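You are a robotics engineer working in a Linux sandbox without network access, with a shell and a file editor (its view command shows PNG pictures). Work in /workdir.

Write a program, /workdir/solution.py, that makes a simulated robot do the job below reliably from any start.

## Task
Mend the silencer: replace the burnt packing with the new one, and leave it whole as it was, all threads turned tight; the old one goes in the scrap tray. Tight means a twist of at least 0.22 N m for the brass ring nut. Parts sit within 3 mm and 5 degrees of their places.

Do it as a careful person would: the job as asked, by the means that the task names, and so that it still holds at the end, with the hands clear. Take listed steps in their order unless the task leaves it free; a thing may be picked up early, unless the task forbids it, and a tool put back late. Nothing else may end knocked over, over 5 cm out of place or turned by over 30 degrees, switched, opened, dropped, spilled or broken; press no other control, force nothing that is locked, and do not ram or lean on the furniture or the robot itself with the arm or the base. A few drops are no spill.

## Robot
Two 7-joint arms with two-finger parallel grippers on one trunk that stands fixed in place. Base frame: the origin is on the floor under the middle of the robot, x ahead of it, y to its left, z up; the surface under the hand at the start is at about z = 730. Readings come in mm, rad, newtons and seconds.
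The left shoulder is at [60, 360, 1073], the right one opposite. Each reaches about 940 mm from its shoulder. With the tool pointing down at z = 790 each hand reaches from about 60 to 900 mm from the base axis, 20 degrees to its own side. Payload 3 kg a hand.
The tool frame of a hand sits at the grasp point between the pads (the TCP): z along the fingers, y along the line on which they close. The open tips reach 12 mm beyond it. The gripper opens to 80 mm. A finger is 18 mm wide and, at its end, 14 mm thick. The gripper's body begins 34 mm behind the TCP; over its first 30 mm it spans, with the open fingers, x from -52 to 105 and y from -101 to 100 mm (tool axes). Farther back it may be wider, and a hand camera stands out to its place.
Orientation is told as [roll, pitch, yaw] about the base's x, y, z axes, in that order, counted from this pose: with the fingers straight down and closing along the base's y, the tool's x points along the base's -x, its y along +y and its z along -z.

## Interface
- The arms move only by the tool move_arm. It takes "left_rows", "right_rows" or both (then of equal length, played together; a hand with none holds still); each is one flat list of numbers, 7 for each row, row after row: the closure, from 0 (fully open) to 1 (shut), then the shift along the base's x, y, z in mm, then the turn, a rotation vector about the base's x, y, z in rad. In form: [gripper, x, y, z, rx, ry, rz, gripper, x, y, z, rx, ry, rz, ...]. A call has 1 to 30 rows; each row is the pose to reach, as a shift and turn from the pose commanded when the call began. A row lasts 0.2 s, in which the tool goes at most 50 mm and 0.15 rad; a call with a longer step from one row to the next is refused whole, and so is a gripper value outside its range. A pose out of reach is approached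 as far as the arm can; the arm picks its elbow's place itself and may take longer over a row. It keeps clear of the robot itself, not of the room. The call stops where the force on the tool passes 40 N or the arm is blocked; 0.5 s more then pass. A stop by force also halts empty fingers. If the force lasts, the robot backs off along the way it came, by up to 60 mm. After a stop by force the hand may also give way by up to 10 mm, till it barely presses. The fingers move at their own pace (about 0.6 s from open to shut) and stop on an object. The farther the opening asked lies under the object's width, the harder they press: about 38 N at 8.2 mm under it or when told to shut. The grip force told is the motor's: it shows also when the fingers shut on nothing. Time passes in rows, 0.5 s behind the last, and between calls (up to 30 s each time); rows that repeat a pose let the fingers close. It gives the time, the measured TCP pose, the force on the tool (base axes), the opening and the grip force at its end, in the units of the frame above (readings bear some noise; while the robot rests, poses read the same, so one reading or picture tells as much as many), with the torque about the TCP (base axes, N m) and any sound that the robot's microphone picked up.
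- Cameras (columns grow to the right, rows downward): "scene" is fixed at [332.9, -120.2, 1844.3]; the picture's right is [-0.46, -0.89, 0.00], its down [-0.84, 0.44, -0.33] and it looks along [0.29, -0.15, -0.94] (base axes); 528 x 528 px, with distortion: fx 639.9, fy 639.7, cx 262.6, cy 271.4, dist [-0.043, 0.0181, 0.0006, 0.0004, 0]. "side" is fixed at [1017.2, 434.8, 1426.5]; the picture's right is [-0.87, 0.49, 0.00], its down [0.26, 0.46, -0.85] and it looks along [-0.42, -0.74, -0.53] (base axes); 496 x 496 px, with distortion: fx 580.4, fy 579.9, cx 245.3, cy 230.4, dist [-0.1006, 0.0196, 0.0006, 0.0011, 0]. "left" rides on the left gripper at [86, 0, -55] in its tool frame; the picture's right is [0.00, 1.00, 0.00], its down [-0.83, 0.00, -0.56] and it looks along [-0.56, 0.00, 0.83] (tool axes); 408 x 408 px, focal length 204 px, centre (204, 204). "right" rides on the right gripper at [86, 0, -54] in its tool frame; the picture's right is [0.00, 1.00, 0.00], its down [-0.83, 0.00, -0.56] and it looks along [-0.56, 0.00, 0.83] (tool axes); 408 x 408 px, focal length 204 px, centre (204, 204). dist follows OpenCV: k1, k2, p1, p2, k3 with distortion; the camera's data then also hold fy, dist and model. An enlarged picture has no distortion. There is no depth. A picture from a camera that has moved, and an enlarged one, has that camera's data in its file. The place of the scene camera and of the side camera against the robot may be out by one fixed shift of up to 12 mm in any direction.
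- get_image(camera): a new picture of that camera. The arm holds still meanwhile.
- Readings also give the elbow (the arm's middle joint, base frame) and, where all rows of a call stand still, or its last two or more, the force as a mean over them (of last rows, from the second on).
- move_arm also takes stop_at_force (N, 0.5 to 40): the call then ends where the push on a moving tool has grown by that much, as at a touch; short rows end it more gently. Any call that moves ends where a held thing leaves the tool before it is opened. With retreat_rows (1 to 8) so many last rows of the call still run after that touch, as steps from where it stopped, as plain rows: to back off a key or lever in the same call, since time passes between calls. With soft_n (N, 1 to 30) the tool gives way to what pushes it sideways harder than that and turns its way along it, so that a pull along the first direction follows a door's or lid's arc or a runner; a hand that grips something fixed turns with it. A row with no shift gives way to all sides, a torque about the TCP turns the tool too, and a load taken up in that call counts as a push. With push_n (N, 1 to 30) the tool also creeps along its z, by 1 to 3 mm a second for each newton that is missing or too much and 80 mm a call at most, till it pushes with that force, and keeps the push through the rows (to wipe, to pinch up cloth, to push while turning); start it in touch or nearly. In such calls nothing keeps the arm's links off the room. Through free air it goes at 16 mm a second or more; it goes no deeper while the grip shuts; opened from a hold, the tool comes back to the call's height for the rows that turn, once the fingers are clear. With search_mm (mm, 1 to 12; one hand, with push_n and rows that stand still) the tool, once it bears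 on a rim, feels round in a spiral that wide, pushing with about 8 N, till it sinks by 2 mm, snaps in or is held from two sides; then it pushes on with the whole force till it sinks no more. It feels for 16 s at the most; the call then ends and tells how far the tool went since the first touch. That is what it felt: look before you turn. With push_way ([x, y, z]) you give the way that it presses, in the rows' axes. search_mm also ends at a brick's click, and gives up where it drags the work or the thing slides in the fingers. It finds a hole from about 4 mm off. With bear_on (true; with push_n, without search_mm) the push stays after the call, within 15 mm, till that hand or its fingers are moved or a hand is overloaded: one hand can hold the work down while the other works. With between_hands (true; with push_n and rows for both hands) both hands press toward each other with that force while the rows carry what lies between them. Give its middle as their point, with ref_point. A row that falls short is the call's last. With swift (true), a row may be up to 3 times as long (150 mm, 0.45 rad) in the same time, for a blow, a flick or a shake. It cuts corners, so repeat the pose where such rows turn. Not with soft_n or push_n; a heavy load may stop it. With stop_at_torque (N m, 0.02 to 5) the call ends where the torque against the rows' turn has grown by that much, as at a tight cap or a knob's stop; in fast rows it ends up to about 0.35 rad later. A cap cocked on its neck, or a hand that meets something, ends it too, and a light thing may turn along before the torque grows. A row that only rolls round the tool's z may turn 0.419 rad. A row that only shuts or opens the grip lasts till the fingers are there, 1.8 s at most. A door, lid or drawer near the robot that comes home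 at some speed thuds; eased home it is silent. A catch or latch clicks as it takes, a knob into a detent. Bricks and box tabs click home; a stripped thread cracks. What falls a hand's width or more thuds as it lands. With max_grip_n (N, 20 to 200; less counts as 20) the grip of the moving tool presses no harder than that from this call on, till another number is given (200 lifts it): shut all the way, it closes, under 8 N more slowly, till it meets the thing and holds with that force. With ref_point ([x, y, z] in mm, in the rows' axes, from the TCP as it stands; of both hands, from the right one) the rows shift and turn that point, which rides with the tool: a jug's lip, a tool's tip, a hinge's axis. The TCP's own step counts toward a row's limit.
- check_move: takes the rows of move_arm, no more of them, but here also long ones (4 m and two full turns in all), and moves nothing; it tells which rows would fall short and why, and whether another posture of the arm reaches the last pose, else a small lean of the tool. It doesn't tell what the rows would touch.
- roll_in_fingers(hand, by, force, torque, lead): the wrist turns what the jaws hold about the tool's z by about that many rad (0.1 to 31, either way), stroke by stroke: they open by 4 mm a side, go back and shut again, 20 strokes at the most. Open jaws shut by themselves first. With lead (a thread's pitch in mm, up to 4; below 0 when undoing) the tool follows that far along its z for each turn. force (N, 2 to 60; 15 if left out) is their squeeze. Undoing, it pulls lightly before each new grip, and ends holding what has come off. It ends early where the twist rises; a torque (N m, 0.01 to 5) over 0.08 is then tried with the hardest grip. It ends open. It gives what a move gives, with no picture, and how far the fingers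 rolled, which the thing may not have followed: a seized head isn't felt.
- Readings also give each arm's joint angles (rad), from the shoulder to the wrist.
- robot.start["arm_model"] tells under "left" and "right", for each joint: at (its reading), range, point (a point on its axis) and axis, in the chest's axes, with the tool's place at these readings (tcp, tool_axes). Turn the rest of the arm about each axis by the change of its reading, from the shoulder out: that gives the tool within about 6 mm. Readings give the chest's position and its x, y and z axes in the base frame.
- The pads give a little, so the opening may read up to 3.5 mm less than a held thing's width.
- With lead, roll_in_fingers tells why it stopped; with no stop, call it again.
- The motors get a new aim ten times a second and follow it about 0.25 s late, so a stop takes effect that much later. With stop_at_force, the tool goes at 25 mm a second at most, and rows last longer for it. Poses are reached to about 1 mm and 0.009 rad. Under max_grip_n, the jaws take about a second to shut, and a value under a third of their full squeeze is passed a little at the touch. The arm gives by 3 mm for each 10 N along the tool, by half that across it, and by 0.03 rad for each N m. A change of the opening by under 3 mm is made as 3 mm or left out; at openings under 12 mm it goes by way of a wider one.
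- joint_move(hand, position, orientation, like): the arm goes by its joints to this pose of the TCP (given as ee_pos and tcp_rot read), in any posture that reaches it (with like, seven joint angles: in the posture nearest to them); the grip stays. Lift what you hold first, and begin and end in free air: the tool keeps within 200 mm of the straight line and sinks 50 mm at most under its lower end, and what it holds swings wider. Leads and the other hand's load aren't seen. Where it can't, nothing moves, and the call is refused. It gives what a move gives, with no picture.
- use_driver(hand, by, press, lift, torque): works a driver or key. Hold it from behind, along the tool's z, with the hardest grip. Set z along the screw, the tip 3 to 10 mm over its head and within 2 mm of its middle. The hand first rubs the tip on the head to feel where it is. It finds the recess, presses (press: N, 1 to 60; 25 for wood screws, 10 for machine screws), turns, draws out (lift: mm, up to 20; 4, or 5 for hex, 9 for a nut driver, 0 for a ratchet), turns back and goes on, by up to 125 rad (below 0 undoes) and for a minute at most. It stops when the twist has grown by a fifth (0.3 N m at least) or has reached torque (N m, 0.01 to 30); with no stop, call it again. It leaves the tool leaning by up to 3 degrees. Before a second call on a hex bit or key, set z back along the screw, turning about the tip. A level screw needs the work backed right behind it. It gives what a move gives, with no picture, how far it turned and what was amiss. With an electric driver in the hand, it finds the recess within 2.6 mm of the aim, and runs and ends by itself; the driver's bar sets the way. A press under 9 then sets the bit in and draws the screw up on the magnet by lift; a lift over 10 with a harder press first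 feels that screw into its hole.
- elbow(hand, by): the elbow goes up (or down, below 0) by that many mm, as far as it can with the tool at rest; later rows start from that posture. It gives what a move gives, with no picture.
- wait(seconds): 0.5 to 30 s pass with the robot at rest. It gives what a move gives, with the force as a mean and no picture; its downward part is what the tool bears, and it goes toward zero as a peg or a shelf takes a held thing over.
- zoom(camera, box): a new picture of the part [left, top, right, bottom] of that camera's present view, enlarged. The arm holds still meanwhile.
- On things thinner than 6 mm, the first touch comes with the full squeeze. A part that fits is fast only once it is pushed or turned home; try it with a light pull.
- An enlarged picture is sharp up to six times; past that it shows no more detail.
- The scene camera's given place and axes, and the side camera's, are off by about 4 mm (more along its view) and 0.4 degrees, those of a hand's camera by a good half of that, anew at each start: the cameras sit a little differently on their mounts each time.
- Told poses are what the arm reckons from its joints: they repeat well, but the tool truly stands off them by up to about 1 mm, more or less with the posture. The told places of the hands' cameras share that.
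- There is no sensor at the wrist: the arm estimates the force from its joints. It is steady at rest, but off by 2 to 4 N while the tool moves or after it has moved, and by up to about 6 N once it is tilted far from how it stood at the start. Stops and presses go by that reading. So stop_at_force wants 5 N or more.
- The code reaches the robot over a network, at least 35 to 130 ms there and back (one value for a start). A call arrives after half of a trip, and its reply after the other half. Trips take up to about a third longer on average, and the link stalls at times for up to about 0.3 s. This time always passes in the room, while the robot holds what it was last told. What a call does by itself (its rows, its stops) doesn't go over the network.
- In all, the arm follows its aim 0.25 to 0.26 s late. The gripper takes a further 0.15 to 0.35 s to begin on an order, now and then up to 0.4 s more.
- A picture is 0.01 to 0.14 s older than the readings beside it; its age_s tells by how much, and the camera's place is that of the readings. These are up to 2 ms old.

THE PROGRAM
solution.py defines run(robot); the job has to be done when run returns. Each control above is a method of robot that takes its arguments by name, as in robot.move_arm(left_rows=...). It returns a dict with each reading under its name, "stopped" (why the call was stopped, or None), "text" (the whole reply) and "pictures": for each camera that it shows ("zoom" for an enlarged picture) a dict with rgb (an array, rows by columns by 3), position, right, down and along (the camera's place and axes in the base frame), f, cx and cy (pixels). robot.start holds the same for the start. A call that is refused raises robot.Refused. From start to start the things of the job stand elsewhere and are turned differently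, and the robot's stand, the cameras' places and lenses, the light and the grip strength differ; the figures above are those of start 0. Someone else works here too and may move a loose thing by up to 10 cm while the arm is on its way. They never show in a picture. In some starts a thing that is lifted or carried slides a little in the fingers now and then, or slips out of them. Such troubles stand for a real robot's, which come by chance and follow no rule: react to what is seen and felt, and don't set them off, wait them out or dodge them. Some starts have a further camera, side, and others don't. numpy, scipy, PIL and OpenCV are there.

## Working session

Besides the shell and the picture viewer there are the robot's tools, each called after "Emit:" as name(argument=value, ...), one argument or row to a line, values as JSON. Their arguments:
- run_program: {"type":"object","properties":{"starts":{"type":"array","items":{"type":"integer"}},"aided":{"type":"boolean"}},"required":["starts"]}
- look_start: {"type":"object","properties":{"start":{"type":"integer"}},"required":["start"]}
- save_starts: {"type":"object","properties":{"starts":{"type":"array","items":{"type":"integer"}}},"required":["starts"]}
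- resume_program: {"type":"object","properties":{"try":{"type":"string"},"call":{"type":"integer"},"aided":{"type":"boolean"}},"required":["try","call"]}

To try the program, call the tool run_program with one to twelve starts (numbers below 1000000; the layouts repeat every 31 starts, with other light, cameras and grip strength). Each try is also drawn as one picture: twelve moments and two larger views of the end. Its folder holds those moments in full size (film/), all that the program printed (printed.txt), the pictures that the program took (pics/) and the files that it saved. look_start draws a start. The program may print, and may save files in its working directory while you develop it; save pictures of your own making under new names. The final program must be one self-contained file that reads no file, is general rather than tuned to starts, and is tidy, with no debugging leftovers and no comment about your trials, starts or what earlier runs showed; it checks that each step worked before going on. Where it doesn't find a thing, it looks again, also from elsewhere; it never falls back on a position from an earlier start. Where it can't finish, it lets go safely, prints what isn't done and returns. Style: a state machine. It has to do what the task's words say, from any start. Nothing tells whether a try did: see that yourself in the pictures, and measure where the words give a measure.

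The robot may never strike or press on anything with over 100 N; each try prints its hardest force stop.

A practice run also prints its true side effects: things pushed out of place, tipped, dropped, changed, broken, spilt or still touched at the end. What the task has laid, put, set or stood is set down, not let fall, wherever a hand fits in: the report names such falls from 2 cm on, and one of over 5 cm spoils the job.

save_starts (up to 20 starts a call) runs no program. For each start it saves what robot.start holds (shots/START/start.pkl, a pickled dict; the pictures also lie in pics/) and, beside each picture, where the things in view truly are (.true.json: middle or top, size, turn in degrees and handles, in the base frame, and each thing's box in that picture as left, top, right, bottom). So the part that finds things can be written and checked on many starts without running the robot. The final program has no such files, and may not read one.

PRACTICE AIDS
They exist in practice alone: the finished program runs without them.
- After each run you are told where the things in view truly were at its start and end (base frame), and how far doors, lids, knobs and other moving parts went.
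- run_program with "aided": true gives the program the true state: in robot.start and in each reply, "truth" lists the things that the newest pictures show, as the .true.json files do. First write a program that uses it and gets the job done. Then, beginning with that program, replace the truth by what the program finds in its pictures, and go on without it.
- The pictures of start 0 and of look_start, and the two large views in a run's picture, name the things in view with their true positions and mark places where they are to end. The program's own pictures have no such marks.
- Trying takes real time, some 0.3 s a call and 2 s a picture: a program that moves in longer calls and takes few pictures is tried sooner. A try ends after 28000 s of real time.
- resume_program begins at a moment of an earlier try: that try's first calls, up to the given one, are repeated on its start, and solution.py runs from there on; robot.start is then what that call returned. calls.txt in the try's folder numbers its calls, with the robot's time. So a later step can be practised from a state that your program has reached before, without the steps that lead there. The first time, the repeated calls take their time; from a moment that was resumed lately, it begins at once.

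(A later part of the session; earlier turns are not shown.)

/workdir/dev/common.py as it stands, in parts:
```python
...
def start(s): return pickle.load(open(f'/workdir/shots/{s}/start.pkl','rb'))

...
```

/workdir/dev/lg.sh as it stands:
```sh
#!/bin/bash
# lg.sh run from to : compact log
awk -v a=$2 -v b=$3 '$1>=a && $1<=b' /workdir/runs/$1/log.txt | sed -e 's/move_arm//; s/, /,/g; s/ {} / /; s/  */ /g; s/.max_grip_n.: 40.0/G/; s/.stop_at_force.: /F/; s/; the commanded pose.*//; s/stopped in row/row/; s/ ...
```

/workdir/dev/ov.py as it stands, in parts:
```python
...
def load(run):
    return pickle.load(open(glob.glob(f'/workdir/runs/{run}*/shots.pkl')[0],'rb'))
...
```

```bash
cd /workdir; ls runs/024_start118/film; ls runs/024_start118/pics | head; dev/lg.sh 024_start118 200 235 200; python3 - <<E
from PIL import Image
import glob
fs=sorted(glob.glob('runs/024_start118/pics/*scene.png'))+sorted(glob.glob('runs/024_start118/pics/*side.png'))
print(fs)
ims=[Image.open(f) for f in fs[:2]]
W=sum(i.width for i in ims); im=Image.new('RGB',(W,max(i.height for i in ims))); x=0
for i in ims: im.paste(i,(x,0)); x+=i.width
im=im.resize((int(W*1.4),int(im.height*1.4))); im.save('dev/t.png')
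E
```

```text
00_0s.png
01_20s.png
02_47s.png
03_120s.png
04_197s.png
05_234s.png
06_294s.png
07_346s.png
08_407s.png
09_478s.png
10_591s.png
11_672s.png
000_left.json
000_left.png
000_right.json
000_right.png
000_scene.json
000_scene.png
000_side.json
000_side.png
003_scene.json
003_scene.png
200 534s 1 {G} [761.4,-255.7,944.0] [0.0,-0.194,-0.106] F [-1.1,-0.9,1.7] w 78.8 q7 0.773 el [314.0,-464.0,1251.0] 
201 536s 10 [757.1,-289.7,960.6] [0.003,-0.166,-0.115] F [-0.6,-0.9,0.7] w 78.8 q7 0.716 el [301.0,-481.0,1257.0] row 3: the arm was blocked
201 536s !! reach row 3: the arm was blocked
202 537s 5 [761.4,-256.1,943.2] [0.0,-0.195,-0.11] F [0.0,-0.6,2.5] w 78.8 q7 0.78 el [314.0,-465.0,1250.0] 
202 537s !! setback the arm was stopped: row 3: the arm was blocked
202 537s == recover sleeve tube
203 539s wait 0 {'seconds': 1.5} [761.4,-256.1,943.3] [0.0,-0.195,-0.11] F [0.0,-0.7,2.6] w 78.8 q7 0.78 el [314.0,-465.0,1250.0] 
204 541s 8 [761.5,-255.9,994.0] [0.0,-0.195,-0.11] F [0.1,-0.3,1.4] w 78.8 q7 0.745 el [302.0,-463.0,1266.0] 
205 542s 1 {G} [761.5,-256.0,993.8] [0.0,-0.195,-0.11] F [0.1,-0.4,1.3] w 78.8 q7 0.745 el [302.0,-463.0,1266.0] 
205 542s == decide sleeve tube
205 542s == reach sleeve tube
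208 545s 1 {G} [761.5,-255.9,993.8] [0.0,-0.195,-0.11] F [0.1,-0.4,1.3] w 78.8 q7 0.745 el [302.0,-463.0,1266.0] 
209 547s 10 [756.3,-298.9,959.5] [0.003,-0.162,-0.131] F [0.5,0.4,0.8] w 78.8 q7 0.688 el [297.0,-473.0,1267.0] row 4: the arm was blocked
209 547s !! reach row 4: the arm was blocked
210 549s 6 [761.2,-255.1,994.2] [-0.002,-0.194,-0.108] F [-0.9,-0.2,1.0] w 78.8 q7 0.71 el [299.0,-450.0,1276.0] 
210 549s !! setback the arm was stopped: row 4: the arm was blocked
210 549s == recover sleeve tube
211 551s wait 0 {'seconds': 1.5} [761.2,-255.1,994.1] [-0.002,-0.194,-0.108] F [-0.9,-0.2,1.0] w 78.8 q7 0.71 el [299.0,-450.0,1276.0] 
212 553s 8 [761.3,-254.7,1044.6] [-0.002,-0.194,-0.107] F [-0.5,1.3,1.0] w 78.8 q7 0.674 el [289.0,-446.0,1289.0] 
213 554s 1 {G} [761.3,-254.7,1044.6] [-0.002,-0.194,-0.107] F [-0.5,1.2,0.9] w 78.8 q7 0.674 el [289.0,-446.0,1289.0] 
213 554s == decide sleeve tube
213 554s == reach sleeve tube
216 557s 1 {G} [761.3,-254.7,1044.6] [-0.002,-0.194,-0.107] F [-0.5,1.2,0.9] w 78.8 q7 0.674 el [289.0,-446.0,1289.0] 
217 559s 11 [752.6,-330.3,958.7] [0.007,-0.133,-0.124] F [-0.1,-1.4,2.7] w 78.8 q7 0.592 el [289.0,-475.0,1275.0] row 6: the arm was blocked (forearm on something outside)
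217 559s !! reach row 6: the arm was blocked (forearm on something outside)
218 562s 8 [759.6,-266.4,1025.8] [-0.002,-0.181,-0.113] F [-0.6,0.3,1.6] w 78.8 q7 0.646 el [287.0,-443.0,1292.0] 
218 562s !! setback the arm was stopped: row 6: the arm was blocked (forearm on something outside)
218 562s == recover sleeve tube
219 564s wait 0 {'seconds': 1.5} [759.6,-266.4,1025.6] [-0.002,-0.181,-0.113] F [-0.6,0.3,1.6] w 78.8 q7 0.646 el [287.0,-443.0,1292.0] 
220 566s 8 [759.4,-266.2,1075.1] [-0.002,-0.181,-0.113] F [2.3,0.1,1.3] w 78.8 q7 0.604 el [278.0,-435.0,1305.0] 
221 567s 1 {G} [759.4,-266.3,1075.0] [-0.002,-0.181,-0.113] F [2.4,0.1,1.4] w 78.8 q7 0.604 el [278.0,-435.0,1305.0] 
221 567s == decide sleeve tube
221 567s == reach sleeve tube
224 569s 1 {G} [759.4,-266.3,1075.1] [-0.002,-0.181,-0.113] F [2.3,0.0,1.4] w 78.8 q7 0.604 el [278.0,-435.0,1305.0] 
225 572s 11 [748.9,-346.0,941.4] [0.007,-0.115,-0.134] F [-0.7,0.4,0.8] w 78.8 q7 0.552 el [289.0,-472.0,1277.0] row 7: the arm was blocked (forearm on something outside)
225 572s !! reach row 7: the arm was blocked (forearm on something outside)
226 574s 8 [756.6,-288.3,1020.6] [0.0,-0.164,-0.117] F [-0.6,-0.6,0.8] w 78.8 q7 0.586 el [281.0,-442.0,1299.0] 
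226 574s !! setback the arm was stopped: row 7: the arm was blocked (forearm on something outside)
226 574s == recover sleeve tube
227 576s wait 0 {'seconds': 1.5} [756.6,-288.3,1020.5] [0.0,-0.164,-0.119] F [-0.6,-0.5,0.8] w 78.8 q7 0.586 el [281.0,-442.0,1299.0] 
228 579s 8 [756.1,-288.7,1070.0] [0.0,-0.164,-0.119] F [-1.1,1.1,0.8] w 78.8 q7 0.545 el [271.0,-434.0,1311.0] 
229 579s 1 {G} [756.2,-288.8,1069.9] [0.0,-0.164,-0.119] F [-1.0,1.2,0.9] w 78.8 q7 0.545 el [271.0,-434.0,1311.0] 
229 579s == decide sleeve tube
229 579s == reach sleeve tube
232 582s 1 {G} [756.2,-288.8,1070.0] [0.0,-0.164,-0.119] F [-1.0,1.2,0.8] w 78.8 q7 0.545 el [271.0,-434.0,1311.0] 
233 584s 10 [746.3,-372.2,917.2] [0.0,-0.091,-0.143] F [0.8,0.3,1.8] w 78.8 q7 0.52 el [292.0,-479.0,1269.0] row 7: the arm was blocked (forearm on something outside)
233 584s !! reach row 7: the arm was blocked (forearm on something outside)
234 586s 8 [752.0,-319.4,988.4] [0.004,-0.138,-0.129] F [-0.7,0.6,1.1] w 78.8 q7 0.546 el [281.0,-451.0,1296.0] 
234 586s !! setback the arm was stopped: row 7: the arm was blocked (forearm on something outside)
234 586s == recover sleeve tube
235 588s wait 0 {'seconds': 1.5} [752.0,-319.4,988.3] [0.004,-0.138,-0.129] F [-0.7,0.5,1.0] w 78.8 q7 0.546 el [281.0,-451.0,1296.0] 
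['runs/024_start118/pics/000_scene.png', 'runs/024_start118/pics/003_scene.png', 'runs/024_start118/pics/000_side.png', 'runs/024_start118/pics/004_side.png']
```

View /workdir/dev/t.png

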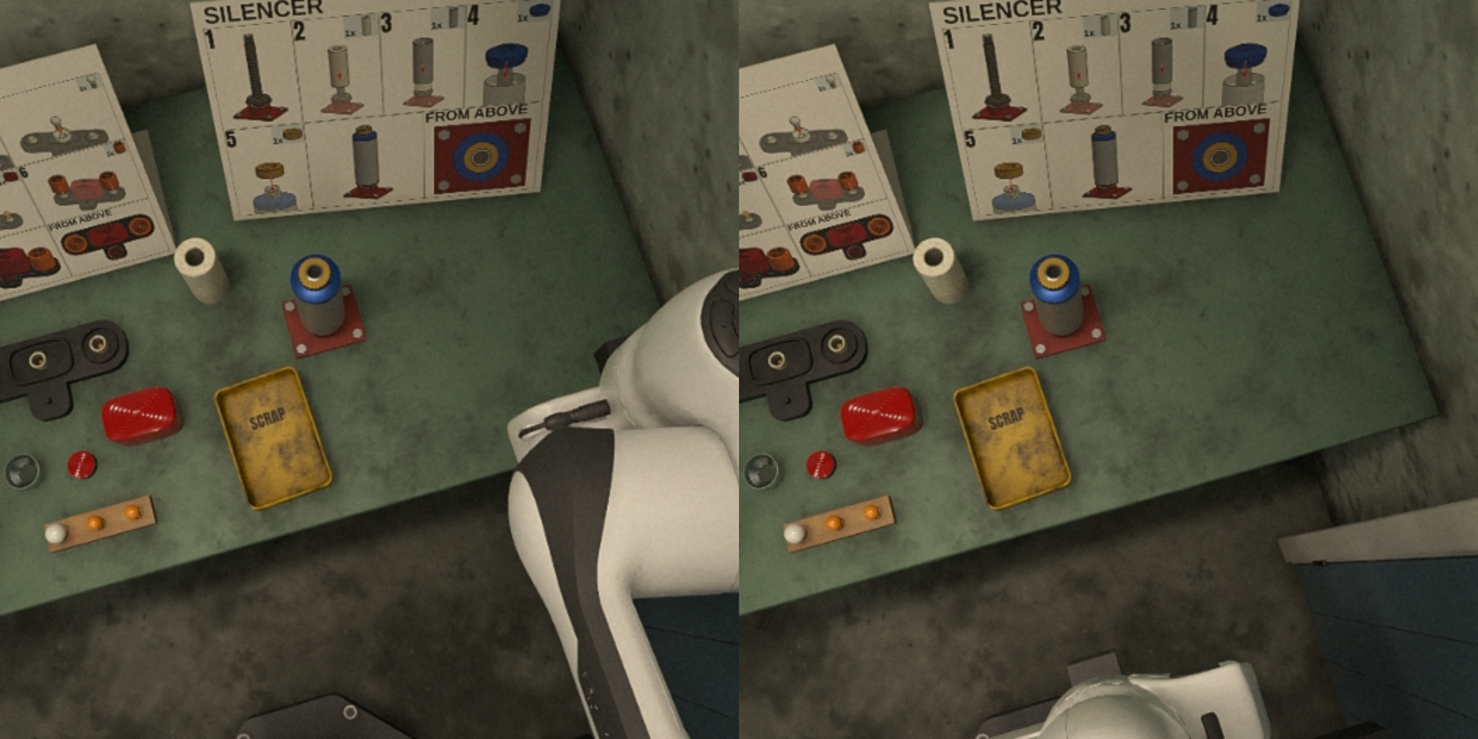

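```bash
cd /workdir; cat > dev/t16.py <<'E'
import re,glob,numpy as np,sys
from scipy.spatial.transform import Rotation as R
pat=re.compile(r'^(\d+) \S+\s+(\w+) \d+ (\{.*?\}) \[(.*?)\] \[(.*?)\] F .*? q7 (\S+) el \[(.*?)\]')
for d in sorted(glob.glob('runs/0[12][0-9]_*/log.txt')):
    if d<'runs/'+sys.argv[1]: continue
    rows=[];st=''
    for l in open(d):
        if ' == ' in l: st=l.split('==')[1].strip()
        m=pat.match(l)
        if m:
            p=np.array(eval(m[4])); r=np.array(eval(m[5])); e=np.array(eval(m[7]))
            z=R.from_euler('xyz',r).as_matrix()@[0,0,-1]
            rows.append((int(m[1]),st,p,r,e,z))
    if not rows: continue
    rows=[r for r in rows if r[0]>8]
    if not rows: continue
    w=max(rows,key=lambda r:abs(r[4][1]))
    tl=[(r[1].split()[0][:3]+r[1].split()[1][:3],round(float(np.arccos(-r[5][2])),2),round(float(np.arctan2(r[5][1],r[5][0])),1),int(r[4][1])) for r in rows if r[1].startswith(('release','lift')) and r[5][2]>-0.9]
    tl=list({t[:3]:t for t in tl}.values())
    print(d[5:18],'max el',w[4],'call',w[0],w[1],'tcp',w[2].round(),w[3].round(2),'|',tl[:5])
E
python3 dev/t16.py 016 | cut -c1-330
```

```text
016_start0/lo max el [ -91. -430. 1354.] call 192 give_up burnt packing bench tcp [ 330. -200. 1180.] [ 0.  0. -0.] | []
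017_start0/lo max el [ 322. -404. 1262.] call 39 unscrew ring nut bench tcp [ 759. -256.  934.] [ 0.   -0.   -2.43] | [('lifbur', 0.95, -0.4, -319), ('relbur', 0.92, -2.3, -326)]
017_start16/l max el [ 323. -403. 1262.] call 39 unscrew ring nut bench tcp [ 759. -254.  935.] [ 0.   -0.   -2.43] | [('lifbur', 0.95, -0.4, -310), ('relbur', 0.93, -1.7, -239), ('lifnew', 0.49, 0.2, -279), ('relnew', 0.49, 0.7, -356)]
017_start5/lo max el [ 314. -422. 1269.] call 39 unscrew ring nut bench tcp [ 759. -306.  935.] [-0.    0.   -2.51] | [('lifbur', 0.95, -0.4, -313), ('relbur', 0.95, -1.8, -183)]
017_start9/lo max el [-100.  411. 1353.] call 237 finish ring nut tube tcp [ 330.  200. 1180.] [0. 0. 0.] | [('lifbur', 0.95, 0.4, 299), ('relbur', 0.97, -2.7, 316), ('lifnew', 0.95, 0.8, 212), ('relnew', 0.99, 0.4, 200), ('relnew', 0.98, 0.4, 217)]
018_start1/lo max el [ 315. -422. 1268.] call 39 unscrew ring nut bench tcp [ 759. -306.  934.] [-0.  -0.  -2.5] | [('lifbur', 0.95, -0.4, -326), ('relbur', 0.94, -1.8, -211)]
018_start10/l max el [ -97.  418. 1353.] call 9 survey None None tcp [ 330.  200. 1180.] [ 0. -0.  0.] | [('lifbur', 0.95, -0.4, -312), ('relbur', 0.95, -1.8, -199), ('lifnew', 0.5, 0.3, -262), ('relnew', 0.51, 0.1, -328)]
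018_start2/lo max el [-100. -410. 1353.] call 11 survey None None tcp [ 330. -200. 1180.] [-0.  0.  0.] | []
018_start3/lo max el [ 322. -404. 1263.] call 39 unscrew ring nut bench tcp [ 759. -256.  936.] [ 0.    0.   -2.44] | [('lifbur', 0.95, -0.4, -298), ('relbur', 0.95, -0.6, -262)]
018_start4/lo max el [ 314.  460. 1252.] call 31 unscrew ring nut bench tcp [753. 322. 924.] [-0.   -0.   -2.64] | []
018_start6/lo max el [ 314. -421. 1269.] call 39 unscrew ring nut bench tcp [ 760. -304.  934.] [ 0.   0.  -2.5] | [('lifbur', 0.95, -0.4, -329), ('relbur', 0.95, -1.5, -219)]
018_start7/lo max el [ 323. -403. 1261.] call 39 unscrew ring nut bench tcp [ 760. -254.  935.] [-0.   -0.   -2.44] | [('lifbur', 0.95, -0.4, -311), ('relbur', 0.95, -1.7, -184)]
018_start8/lo max el [ 312.  440. 1265.] call 31 unscrew ring nut bench tcp [753. 322. 924.] [-0.   -0.   -2.64] | [('lifbur', 0.95, 0.5, 335), ('relbur', 0.95, 0.4, 318)]
019_start11/l max el [ 314. -421. 1268.] call 39 unscrew ring nut bench tcp [ 759. -304.  935.] [ 0.    0.   -2.52] | [('lifbur', 0.95, -0.4, -331), ('lifbur', 0.95, -1.6, -214), ('relbur', 0.95, -1.6, -214)]
019_start12/l max el [ 315. -492. 1229.] call 297 grasp end cap tube tcp [ 698. -369.  762.] [ 0.   -0.6   0.85] | [('lifbur', 0.95, -0.4, -329), ('relbur', 0.95, -1.8, -224), ('lifend', 0.5, 0.1, -363), ('lifend', 0.6, 0.9, -479), ('lifrin', 0.83, 1.1, -395)]
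019_start13/l max el [ 316. -420. 1266.] call 39 unscrew ring nut bench tcp [ 761. -305.  935.] [-0.  -0.  -2.5] | [('lifbur', 0.95, -0.4, -331), ('lifend', 0.58, 1.4, -309)]
019_start14/l max el [ 273. -461. 1299.] call 242 align burnt packing tray tcp [ 618. -179.  886.] [ 0.   -0.72  0.84] | [('lifbur', 0.95, -0.4, -335), ('lifbur', 0.53, -1.8, -256), ('relbur', 0.71, 0.8, -461)]
019_start15/l max el [ -27. -519. 1345.] call 204 give_up new packing bench tcp [ 330. -200. 1180.] [ 0. -0.  0.] | [('lifbur', 0.95, -0.4, -322), ('lifnew', 0.63, -0.1, -239)]
019_start2/lo max el [ 302.  457. 1269.] call 267 lift end cap tube tcp [789. 286. 970.] [-2.12  1.57  0.14] | [('lifbur', 0.95, 0.4, 316), ('lifbur', 1.31, 0.7, 212), ('lifend', 1.57, -0.9, 453), ('lifend', 1.58, -0.9, 434)]
020_start11/l max el [ 331. -486. 1206.] call 222 set_down sleeve tube tcp [ 760. -304.  875.] [-1.65  1.56  2.61] | [('lifbur', 0.95, -0.4, -328), ('relbur', 0.95, -1.6, -214), ('lifsle', 1.57, 1.1, -459), ('relsle', 1.57, 1.1, -481)]
020_start13/l max el [ 317. -424. 1264.] call 312 unscrew ring nut bench tcp [ 761. -304.  930.] [ 0.   0.  -2.5] | [('lifbur', 0.96, -0.4, -321)]
020_start15/l max el [ 107. -477. 1374.] call 170 search burnt packing tray tcp [ 519. -248. 1081.] [ 0.   -0.    0.24] | [('lifbur', 0.95, -0.4, -331)]
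020_start18/l max el [ 338. -408. 1238.] call 397 grasp ring nut tube tcp [ 697. -334.  746.] [ 0.   -0.2   1.08] | [('lifbur', 0.95, -0.4, -316), ('relbur', 0.96, -1.8, -219), ('lifnew', 0.5, 0.4, -262), ('relnew', 0.49, 0.0, -241), ('lifsle', 0.87, 0.6, -374)]
020_start19/l max el [ -78.  451. 1355.] call 345 give_up sleeve tube tcp [ 330.  201. 1180.] [0. 0. 0.] | [('lifbur', 0.95, 0.5, 334), ('relbur', 0.94, 2.5, 273)]
020_start20/l max el [ 357. -436. 1185.] call 255 grasp end cap tube tcp [ 756. -363.  758.] [ 0.15 -0.57  1.25] | [('lifbur', 0.95, -0.4, -330), ('lifnew', 0.5, 0.3, -258), ('relnew', 0.49, 0.1, -321), ('lifend', 0.59, 1.5, -424)]
021_start13/l max el [ 348. -436. 1208.] call 176 grasp new packing tube tcp [ 723. -625.  756.] [ 0.   -0.37 -0.37] | [('lifbur', 0.95, -0.4, -323), ('relnew', 1.2, 1.0, -427), ('relnew', 1.21, 1.0, -421)]
021_start18/l max el [ 352. -461. 1179.] call 800 search sleeve tube tcp [ 803. -598.  892.] [ 0.    0.   -0.31] | [('lifbur', 0.95, -0.4, -316), ('relbur', 0.95, -1.8, -219), ('lifnew', 0.5, 0.4, -261), ('relnew', 0.5, 0.1, -245), ('lifnew', 1.58, 1.7, -454)]
021_start19/l max el [ 290.  505. 1253.] call 273 release new packing tube tcp [752. 322. 924.] [ 0.   -0.94 -0.57] | [('lifbur', 0.95, 0.5, 332), ('relbur', 0.94, 2.5, 269), ('lifnew', 0.94, -0.6, 424), ('relnew', 0.94, -0.6, 505), ('lifsle', 0.62, 1.1, 91)]
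021_start20/l max el [ -81. -448. 1354.] call 350 search ring nut tube tcp [ 330. -200. 1180.] [ 0. -0.  0.] | [('lifbur', 0.95, -0.4, -335), ('lifnew', 0.5, 0.3, -269), ('relnew', 0.5, 0.0, -327)]
022_start21/l max el [ 313. -472. 1246.] call 181 reach end cap tube tcp [ 760. -251.  978.] [ 0.63 -1.25  0.8 ] | [('lifbur', 0.94, -0.4, -309), ('lifbur', 0.94, -1.8, -198), ('relbur', 0.94, -1.8, -198), ('lifnew', 0.5, 0.4, -261), ('relnew', 0.52, 0.4, -356)]
022_start22/l max el [ -52. -490. 1351.] call 278 give_up ring nut bench tcp [ 329. -200. 1180.] [ 0. -0.  0.] | [('lifbur', 0.95, -0.4, -329), ('relbur', 0.95, -1.8, -210), ('lifend', 1.57, 1.1, -448), ('relend', 1.57, 1.5, -466), ('lifend', 1.57, 1.5, -469)]
022_start26/l max el [ 235.  636. 1065.] call 178 carry end cap tube tcp [753. 322. 954.] [-1.56 -1.37  0.58] | [('lifend', 0.5, -0.1, 356), ('relend', 0.5, 0.3, 251), ('lifbur', 0.95, 0.5, 334), ('relbur', 0.95, 0.6, 291), ('lifend', 0.5, 0.3, 255)]
022_start29/l max el [  -8.  538. 1338.] call 219 give_up end cap bench tcp [ 330.  200. 1179.] [ 0.  0. -0.] | [('lifend', 0.5, -0.1, 343), ('relend', 0.5, -0.0, 251), ('lifbur', 0.95, 0.4, 316), ('relbur', 0.95, 0.6, 289), ('lifend', 0.5, -0.0, 255)]
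024_start118/ max el [ 308. -482. 1247.] call 178 set_down new packing tube tcp [ 761. -253.  981.] [-0.01 -0.2   0.15] | [('lifbur', 0.94, -0.4, -303), ('relbur', 0.94, -1.7, -185), ('lifnew', 0.95, -0.2, -266), ('lifnew', 0.95, 0.7, -415), ('relnew', 0.95, -0.2, -371)]
```

```bash
cd /workdir; python3 - <<'E'
import pickle,numpy as np,json
s=pickle.load(open('shots/0/start.pkl','rb'))
for side in('left','right'):
    print(side,json.dumps(s['arm_model'][side]))
E
cat dev/t15.py
```

```text
left {"at": [0.3379, 0.18361, 0.0843, 1.66941, -0.01588, 1.28962, 0.42569], "range": [[-2.86234, 2.86234], [-1.72788, 1.72788], [-2.86234, 2.86234], [0.10472, 3.03687], [-2.86234, 2.86234], [-0.57596, 3.12414], [-3.64774, 2.07694]], "point": [[60.0, 360.0, 0.0], [60.0, 360.0, 0.0], [114.4, 340.9, 310.7], [188.4, 307.5, 295.7], [545.8, 147.1, 268.2], [545.8, 147.1, 268.2], [625.9, 110.8, 161.2]], "axis": [[0.0, 0.0, -1.0], [0.3316, 0.9434, 0.0], [-0.1723, 0.0605, -0.9832], [0.4085, 0.9126, -0.0154], [-0.875, 0.3964, 0.2778], [0.4126, 0.9109, 0.0], [0.0003, -0.0001, 1.0]], "slides": [false, false, false, false, false, false, false], "tcp": [625.9, 110.8, 61.2], "tool_axes": [[-1.0, -0.0004, 0.0003], [-0.0004, 1.0, 0.0001], [-0.0003, 0.0001, -1.0]]}
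right {"at": [-0.02217, -0.22113, -0.00785, 2.2246, -0.00314, 1.13795, -0.02897], "range": [[-2.86234, 2.86234], [-1.72788, 1.72788], [-2.86234, 2.86234], [0.10472, 3.03687], [-2.86234, 2.86234], [-0.57596, 3.12414], [-3.64774, 2.07694]], "point": [[60.0, -360.0, 0.0], [60.0, -360.0, 0.0], [-9.3, -358.5, 308.3], [71.2, -360.9, 326.4], [454.2, -372.2, 240.3], [454.2, -372.2, 240.3], [542.2, -374.8, 133.3]], "axis": [[0.0, 0.0, 1.0], [0.0222, 0.9998, 0.0], [-0.2192, 0.0049, 0.9757], [0.0299, 0.9996, 0.0017], [0.9074, -0.0264, -0.4193], [0.0285, 0.9996, -0.0011], [0.0, -0.0012, -1.0]], "slides": [false, false, false, false, false, false, false], "tcp": [542.2, -374.9, 33.3], "tool_axes": [[-1.0, -0.0004, 0.0], [-0.0004, 1.0, -0.0012], [0.0, -0.0012, -1.0]]}
from t7 import *
def setup(s):
    d=start(s); T=truths(s); v=View(d['pictures']['scene']); v.bench_tone=v.find_bench_tone()
    b=Bench(); c=at_height(T['brass ring nut']['centre'],730); v.set_mount(np.append(c-b.likely_feet(v)[0],[0,0,0])); b.set_foot(c)
    b.find_tray(v); vs=[v]
    for k in('side','left','right'):
        if k not in d['pictures']: continue
        w=View(d['pictures'][k]); t=w.find_bench_tone()
        if t is not None: w.bench_tone=t; vs.append(w)
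    b.chart(vs); inl=lookup(b.inland,np.array(T['new packing']['centre']))
    b.note(NEW,Pose(np.array(T['new packing']['centre']))); b.chart([])
    return b,Arm(Fake(d),'left' if c[1]>0 else 'right'),inl
if __name__=='__main__':
  print([int(setup(s)[2]) for s in range(31)])
  for s in (0,1,2,4,9,13,20):
    b,arm,_=setup(s); b.note(OLD,Pose(b.tray.centre+60*UP)); b.note(NEW,b.seat(NEW))
    for part in (NUT,CAP):
        if part is CAP: b.note(NUT,None)
        pose=b.goal_poses(part,TUBE,arm.shoulder)[1][0]; b.note(part,pose); G=grips_on(part)
        r=choose(G,Postures(arm,b,part,G,[(pose,0)]),Postures(arm,b,part,G,b.goal_poses(part,TUBE,arm.shoulder),MOST_DROP))
        print(s,part.name,r and (desc(arm,*r[0]),r[0].tool[:,2].round(1),desc(arm,*r[1]),r[1].tool[:,2].round(1),r[1].pose.axis))
```

```bash
cd /workdir; cat > dev/t17.py <<'E'
import re,glob,numpy as np,sys,pickle
from scipy.spatial.transform import Rotation as R, Slerp
from scipy.optimize import least_squares
FD=np.diag([-1.,1,-1])
S=pickle.load(open('shots/0/start.pkl','rb')); CH=np.array(S['chest position'])
class M:
    def __init__(s,side):
        m=S['arm_model'][side]; s.at=np.array(m['at']); s.rng=np.array(m['range']); s.p=np.array(m['point'])+CH; s.a=np.array(m['axis']); s.a/=np.linalg.norm(s.a,axis=1)[:,None]
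        s.tcp=np.array(m['tcp'])+CH; s.tool=R.from_matrix(np.array(m['tool_axes'])).as_matrix()
    def fk(s,q):
        Q=np.eye(3); t=np.zeros(3); P=[];A=[]
        rs=R.from_rotvec(s.a*(q-s.at)[:,None]).as_matrix()
        for p,a,r in zip(s.p,s.a,rs):
            P.append(Q@p+t); A.append(Q@a); t=Q@(p-r@p)+t; Q=Q@r
        return np.array(P),np.array(A),Q@s.tcp+t,Q@s.tool
pat=re.compile(r'^(\d+) \S+\s+(\w+) (\d+) (\{.*?\}) \[(.*?)\] \[(.*?)\] F .*? q7 (\S+) el \[(.*?)\]')
def load(d):
    rows=[];st=''
    for l in open('runs/'+d+'/log.txt'):
        if ' == ' in l: st=l.split('==')[1].strip()
        m=pat.match(l)
        if m: rows.append(dict(n=int(m[1]),name=m[2],k=int(m[3]),st=st,p=np.array(eval(m[5])),R=R.from_euler('xyz',eval(m[6])).as_matrix()@FD,q7=float(m[7]),e=np.array(eval(m[8]))))
    return [r for r in rows if r['n']>12]
def solve(m,r,q0):
    def f(q):
        P,A,t,T=m.fk(q); return np.r_[t-r['p'],300*R.from_matrix(T@r['R'].T).as_rotvec(),0.5*(P[3]-r['e']),100*(q[6]-r['q7']),1*(q-q0)]
    return least_squares(f,q0).x
def step(m,q,p,T,gain=0,rest=None,w=np.ones(7)):
    for it in range(3):
        P,A,t,U=m.fk(q); J=np.vstack([np.cross(A,t-P).T/1000,A.T]); e=np.r_[(p-t)/1000,R.from_matrix(T@U.T).as_rotvec()]
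        Ji=(w[:,None]*J.T)@np.linalg.inv((J*w)@J.T+1e-5*np.eye(6)); dq=Ji@e
        if gain and it==0: dq+=(np.eye(7)-Ji@J)@(rest-q)*gain
        q=np.clip(q+dq,*m.rng.T)
    return q
def path(a,b,n,long=False):
    rv=R.from_matrix(b['R']@a['R'].T).as_rotvec()
    if long: rv=rv-2*np.pi*rv/np.linalg.norm(rv)
    return [(a['p']+s*(b['p']-a['p']),R.from_rotvec(s*rv).as_matrix()@a['R']) for s in np.linspace(0,1,n+1)[1:]]
if __name__=='__main__':
    rows=load(sys.argv[1]); m=M('right' if rows[5]['e'][1]<0 else 'left'); q=solve(m,rows[0],m.at)
    for a,b in zip(rows,rows[1:]):
        qb=solve(m,b,q); d=np.linalg.norm(b['e']-a['e'])
        if b['name']=='move_arm' and d>25:
            c=q.copy()
            for p,T in path(a,b,20): c=step(m,c,p,T)
            print(b['n'],b['st'][:18].ljust(18),'el',a['e'].astype(int),'->',b['e'].astype(int),'err',(m.fk(c)[0][3]-b['e']).round(),'q',qb.round(2),'dq',(c-qb).round(2))
        q=qb
E
python3 dev/t17.py 024_start118 | head -60 | cut -c1-220
```

```text
16 calibrate None Non el [ 246 -334 1340] -> [ 304 -336 1289] err [-0. -1.  0.] q [ 0.06  0.59  0.12  1.5  -0.08  1.05  0.04] dq [-0.01 -0.    0.01  0.   -0.   -0.    0.  ]
23 search new packing el [ 301 -337 1292] -> [ 198 -338 1368] err [ 0. -1.  0.] q [ 0.1   0.19  0.11  1.8  -0.02  1.15  0.33] dq [-0.01  0.    0.01 -0.   -0.    0.    0.  ]
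25 search new packing el [ 198 -338 1368] -> [ 327 -293 1248] err [ 0.  0. -0.] q [ 0.2   0.75  0.15  1.35 -0.12  1.04  0.22] dq [ 0.  0. -0. -0.  0.  0. -0.]
30 unscrew ring nut b el [ 329 -293 1246] -> [ 303 -318 1287] err [-0. -1.  0.] q [ 0.19  0.6  -0.05  1.5   0.03  1.05  1.  ] dq [-0. -0.  0.  0. -0. -0.  0.]
36 unscrew ring nut b el [ 320 -373 1271] -> [ 308 -308 1279] err [ 0. -1. -0.] q [ 0.25  0.64 -0.12  1.52  0.09  0.99  0.96] dq [-0.01 -0.    0.01 -0.   -0.01 -0.    0.  ]
39 unscrew ring nut b el [ 318 -370 1272] -> [ 307 -305 1279] err [ 0. -0. -0.] q [ 0.27  0.64 -0.14  1.51  0.1   1.    0.96] dq [-0.  0.  0. -0. -0.  0. -0.]
46 carry ring nut ben el [ 324 -386 1263] -> [ 314 -366 1278] err [ -2. -34.  -2.] q [-0.01  0.64 -0.04  1.91  6.34  0.59 -0.16] dq [-0.2   0.01  0.2  -0.   -6.5   0.01  0.14]
54 set_down ring nut  el [ 315 -359 1277] -> [ 337 -360 1245] err [ -1. -31.   0.] q [ 0.02  0.76 -0.08  1.87  6.39  0.52  0.02] dq [-0.16 -0.    0.15 -0.   -6.49  0.    0.14]
56 release ring nut b el [ 337 -360 1245] -> [ 316 -359 1275] err [ -1. -25.   0.] q [ 0.03  0.65 -0.09  1.91  6.38  0.6   0.03] dq [-0.15 -0.    0.15  0.   -6.44 -0.    0.1 ]
61 reach end cap benc el [ 316 -359 1275] -> [ 304 -322 1286] err [  4. -23.  -1.] q [ 0.16  0.6  -0.01  1.5   6.29  1.04 -0.  ] dq [-0.16  0.01  0.2  -0.   -6.42  0.01  0.07]
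68 carry end cap benc el [ 301 -322 1290] -> [ 275 -342 1318] err [-3. 37. -3.] q [ 0.09  0.47 -0.02  2.2   6.32  0.47 -0.03] dq [ 0.26  0.02 -0.24 -0.01 -6.04  0.02 -0.17]
71 set_down end cap b el [ 275 -342 1318] -> [ 307 -340 1285] err [  2. -26.  -1.] q [ 0.09  0.61 -0.02  2.16  6.32  0.37 -0.04] dq [-0.15  0.    0.13 -0.   -6.48  0.    0.14]
73 release end cap be el [ 307 -340 1285] -> [ 279 -342 1315] err [-1.  1. -0.] q [ 0.09  0.48 -0.02  2.2   6.32  0.46 -0.03] dq [ 0.01 -0.   -0.01  0.   -6.28  0.   -0.01]
78 reach sleeve bench el [ 279 -342 1315] -> [ 308 -323 1282] err [  4. -23.  -2.] q [0.15 0.62 0.   1.5  6.28 1.02 0.  ] dq [-0.16  0.01  0.2  -0.   -6.42  0.01  0.07]
82 lift sleeve bench  el [ 321 -321 1265] -> [ 289 -326 1303] err [-2. 17. -0.] q [0.15 0.53 0.01 1.39 6.28 1.22 0.01] dq [ 0.14  0.01 -0.18 -0.   -6.18  0.   -0.05]
86 carry sleeve bench el [ 286 -326 1306] -> [ 302 -394 1290] err [ 20.  98. -32.] q [-0.1   0.59 -0.11  1.65  6.38  0.9  -0.02] dq [ 0.57  0.19 -0.72 -0.03 -5.71  0.13 -0.31]
89 set_down sleeve be el [ 302 -394 1290] -> [ 320 -396 1267] err [ 2.  9. -0.] q [-0.1   0.68 -0.1   1.65  6.39  0.81 -0.03] dq [ 0.05  0.   -0.06 -0.   -6.23  0.   -0.03]
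91 release sleeve ben el [ 320 -396 1267] -> [ 304 -394 1287] err [-0. -3.  0.] q [-0.1   0.6  -0.11  1.65  6.38  0.89 -0.02] dq [-0.02 -0.    0.02  0.   -6.3  -0.    0.01]
96 reach burnt packin el [ 304 -394 1287] -> [ 262 -281 1317] err [  2. -11.   2.] q [ 0.53  0.49 -0.43  1.88  4.68  0.29 -1.06] dq [-0.09 -0.02  0.1   0.   -6.31  0.04 -0.  ]
99 grasp burnt packin el [ 274 -275 1305] -> [ 297 -263 1276] err [  -9.  116. -107.] q [ 0.52  0.66 -0.41  1.8   4.46  0.29 -0.76] dq [ 0.43  0.43 -0.43 -0.37 -1.6  -0.53  2.08]
101 lift burnt packing el [ 297 -263 1276] -> [ 237 -297 1340] err [ 38. 104. -88.] q [ 0.52  0.37 -0.41  1.91  4.86  0.32 -1.3 ] dq [ 0.35  0.42 -0.35 -0.54 -2.06 -0.77  2.4 ]
105 carry burnt packin el [ 227 -303 1348] -> [ 279 -184 1240] err [ 106. -165. -192.] q [ 0.75  0.78 -0.23  1.49  5.77  1.57 -0.69] dq [-3.61 -2.51  1.5  -1.38 -8.   -2.14 -2.6 ]
109 set_down burnt pac el [ 279 -184 1239] -> [ 292 -177 1213] err [-57.  77. -50.] q [ 0.73  0.88 -0.22  1.46  5.78  1.51 -0.66] dq [-2.63 -2.1   2.03 -0.63 -8.37 -2.09  2.37]
111 release burnt pack el [ 292 -177 1213] -> [ 280 -185 1239] err [  74. -236. -294.] q [ 0.74  0.79 -0.23  1.49  5.77  1.57 -0.69] dq [ 2.12 -2.52 -2.64 -1.38 -8.63 -2.14  2.77]
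116 reach new packing  el [ 280 -185 1239] -> [ 303 -187 1205] err [-42.  82. -98.] q [ 0.8   0.95 -0.7   1.47  5.62  0.11  1.43] dq [-2.81 -2.3   2.72 -0.05 -4.55  0.11 -1.21]
117 reach new packing  el [ 303 -187 1205] -> [ 310 -177 1176] err [  44. -244. -231.] q [ 0.81  1.05 -0.74  1.44  5.64  0.07  1.49] dq [ 2.05 -2.78 -2.13 -1.34 -8.5  -0.65  0.59]
120 grasp new packing  el [ 310 -177 1176] -> [ 317 -170 1140] err [  37. -251. -195.] q [ 0.82  1.18 -0.78  1.38  5.67  0.03  1.56] dq [ 2.04 -2.9  -2.08 -1.27 -8.53 -0.61  0.52]
124 recover new packin el [ 355 -261 1173] -> [ 345 -267 1203] err [  -3. -198. -258.] q [ 0.33  0.91 -0.04  1.32  4.75  0.4   1.88] dq [ 2.54 -2.63  2.9  -1.21 -1.89 -0.98 -4.72]
129 reach new packing  el [ 345 -267 1204] -> [ 335 -275 1228] err [  19. -146. -283.] q [0.3  0.82 0.   1.39 4.84 0.43 1.75] dq [ 2.56 -2.55 -2.87 -1.28 -7.71 -1.01  0.32]
130 reach new packing  el [ 335 -275 1228] -> [ 345 -268 1204] err [-43. 107. -40.] q [ 0.32  0.9  -0.03  1.34  4.78  0.41  1.84] dq [ 0.56  0.2  -0.77  0.13 -5.1  -0.37 -0.6 ]
134 grasp new packing  el [ 344 -267 1205] -> [ 355 -259 1170] err [ -13. -206. -225.] q [ 0.35  1.02 -0.08  1.27  4.7   0.39  1.97] dq [ 2.51 -2.74  2.94 -1.17 -1.84 -0.96 -4.58]
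136 lift new packing t el [ 355 -260 1170] -> [ 344 -266 1205] err [  24.  -68. -238.] q [ 0.34  0.9  -0.05  1.35  4.77  0.4   1.87] dq [-3.2  -2.63  2.38 -1.24 -4.81  1.76 -0.87]
139 carry new packing  el [ 344 -266 1205] -> [ 307 -419 1278] err [  47.  119. -333.] q [-0.34  0.65  0.32  1.44  4.09 -0.57  1.63] dq [-2.53 -2.37  2.54 -1.33 -1.23 -0.01 -5.27]
142 set_down new packi el [ 307 -419 1278] -> [ 319 -452 1250] err [  4. -30. -27.] q [-0.48  0.77  0.48  1.56  4.21 -0.43  1.33] dq [-0.19  0.17  0.5  -0.15 -1.35  0.06  0.74]
153 lift new packing b el [ 327 -431 1247] -> [ 306 -415 1280] err [-1. 93.  5.] q [-0.31  0.64  0.3   1.44  4.09 -0.57  1.63] dq [-2.55 -1.26  2.46  0.09 -5.78 -0.   -0.25]
156 carry new packing  el [ 306 -415 1280] -> [ 344 -372 1234] err [-280.   48.  163.] q [-0.24  0.86  0.73  1.69  4.24  0.78  1.97] dq [-2.63 -1.13 -1.15  1.35 -4.6   0.07 -4.96]
159 set_down new packi el [ 344 -372 1233] -> [ 360 -365 1202] err [  -6. -128. -180.] q [-0.19  0.96  0.67  1.64  4.14  0.78  2.05] dq [-0.5   0.77  0.88  0.3  -1.28  0.73 -0.7 ]
161 release new packin el [ 361 -365 1201] -> [ 347 -371 1228] err [   9. -121. -199.] q [-0.23  0.87  0.72  1.68  4.22  0.78  1.99] dq [-0.45  0.85  0.91  0.32 -1.36  0.81 -0.7 ]
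166 reach new packing  el [ 347 -371 1228] -> [ 363 -395 1191] err [  12.  -52. -132.] q [-0.35  1.05  1.01  1.38  5.23  1.05  0.75] dq [-0.15  0.67  1.01  1.12 -2.37  1.1   0.22]
170 grasp new packing  el [ 366 -394 1183] -> [ 374 -392 1157] err [ -45. -148. -126.] q [-0.31  1.15  0.94  1.37  5.16  0.96  0.78] dq [-0.53  0.58  0.72  1.67 -2.29  1.09  0.5 ]
172 lift new packing t el [ 374 -392 1157] -> [ 366 -396 1182] err [ 19.  53. -90.] q [-0.34  1.08  1.    1.38  5.2   1.04  0.76] dq [ 0.26  0.64  1.57  1.34 -2.34  1.55 -0.08]
175 carry new packing  el [ 366 -396 1182] -> [ 295 -475 1269] err [  81.  191. -167.] q [-0.76  0.82  1.25  1.56  5.4   1.17  0.46] dq [ 0.93  0.9   1.61  1.48 -2.53  1.51 -0.49]
178 set_down new packi el [ 295 -475 1269] -> [ 308 -482 1247] err [-48. 288.  23.] q [-0.74  0.89  1.17  1.63  5.31  1.06  0.51] dq [-1.44 -1.66  0.94  0.02 -4.51 -0.1  -0.95]
186 lift new packing t el [ 314 -479 1240] -> [ 291 -467 1278] err [  69.  -21. -209.] q [-0.74  0.78  1.2   1.58  5.44  1.13  0.43] dq [ 0.13  0.95  0.95  1.46 -2.58  1.22  0.12]
192 set_down new packi el [ 292 -456 1282] -> [ 307 -464 1260] err [ 14. 217. -27.] q [-0.67  0.82  1.07  1.62  5.37  1.03  0.75] dq [-1.97 -1.63  1.74 -0.67 -2.51 -1.61 -3.3 ]
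193 set_down new packi el [ 307 -464 1260] -> [ 324 -468 1231] err [  40.  -11. -172.] q [-0.63  0.91  0.98  1.65  5.27  0.92  0.81] dq [ 0.03  0.82  1.03  1.39 -2.41  1.47  0.2 ]
196 release new packin el [ 326 -468 1228] -> [ 314 -464 1250] err [   6.  -91. -213.] q [-0.65  0.85  1.02  1.64  5.34  0.97  0.77] dq [-0.25  0.88  0.71  0.92 -2.48  1.27 -0.49]
217 reach sleeve tube  el [ 289 -446 1289] -> [ 289 -475 1275] err [-10. 156.  36.] q [-0.73  0.74  0.95  1.68  5.54  0.97  0.59] dq [-2.12 -1.24  1.91  0.04 -5.38 -0.16 -0.52]
218 reach sleeve tube  el [ 289 -475 1275] -> [ 287 -443 1292] err [  78.  -28. -182.] q [-0.64  0.67  1.    1.6   5.57  1.05  0.65] dq [ 3.5  -1.88  1.87  1.29 -2.71  0.11 -2.89]
225 reach sleeve tube  el [ 278 -435 1305] -> [ 289 -472 1277] err [ -5. 152.  30.] q [-0.7   0.72  0.87  1.69  5.6   0.93  0.55] dq [-2.16 -1.24  1.98  0.03 -5.41 -0.13 -0.51]
226 reach sleeve tube  el [ 289 -472 1277] -> [ 281 -442 1299] err [  73.   21. -354.] q [-0.64  0.63  0.94  1.62  5.64  1.03  0.59] dq [ 3.5  -2.36 -3.8  -1.52 -8.5  -1.6   1.49]
233 reach sleeve tube  el [ 271 -434 1311] -> [ 292 -479 1269] err [  3. 162.  27.] q [-0.71  0.74  0.83  1.69  5.6   0.92  0.52] dq [-2.13 -1.31  1.95  0.03 -5.34 -0.12 -0.55]
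234 reach sleeve tube  el [ 292 -479 1269] -> [ 281 -451 1296] err [-13. 177.  14.] q [-0.66  0.64  0.88  1.67  5.67  0.97  0.55] dq [-1.87 -1.18  1.61  0.02 -5.29 -0.07 -0.58]
241 reach sleeve tube  el [ 270 -446 1308] -> [ 291 -479 1271] err [  2. 158.  27.] q [-0.71  0.73  0.83  1.7   5.61  0.91  0.52] dq [-2.15 -1.3   1.98  0.03 -5.37 -0.12 -0.53]
242 reach sleeve tube  el [ 291 -479 1271] -> [ 273 -455 1301] err [-10. 170.  17.] q [-0.7   0.62  0.92  1.65  5.68  1.03  0.52] dq [-1.85 -1.12  1.59  0.02 -5.34 -0.08 -0.54]
249 reach sleeve tube  el [ 263 -446 1314] -> [ 287 -479 1275] err [  3. 172.  23.] q [-0.72  0.72  0.84  1.7   5.62  0.92  0.51] dq [-2.04 -1.29  1.84  0.03 -5.29 -0.1  -0.58]
250 reach sleeve tube  el [ 287 -479 1275] -> [ 268 -458 1305] err [  29. -100. -126.] q [-0.73  0.6   0.92  1.64  5.72  1.06  0.48] dq [-0.24  0.64  0.69 -0.06 -7.03  0.46  0.28]
257 reach sleeve tube  el [ 259 -449 1317] -> [ 277 -478 1287] err [  4. 150.  25.] q [-0.75  0.67  0.87  1.68  5.68  1.    0.47] dq [-2.11 -1.18  1.91  0.03 -5.46 -0.1  -0.48]
258 reach sleeve tube  el [ 277 -478 1287] -> [ 261 -454 1312] err [  3. 210. -12.] q [-0.74  0.57  0.92  1.6   5.76  1.11  0.44] dq [-1.58 -1.22  1.16 -0.01 -5.15  0.03 -0.64]
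265 reach sleeve tube  el [ 255 -448 1320] -> [ 271 -478 1293] err [-0.  7.  3.] q [-0.77  0.65  0.88  1.66  5.7   1.03  0.43] dq [ 0.03 -0.02 -0.04  0.   -6.25 -0.01 -0.02]
```

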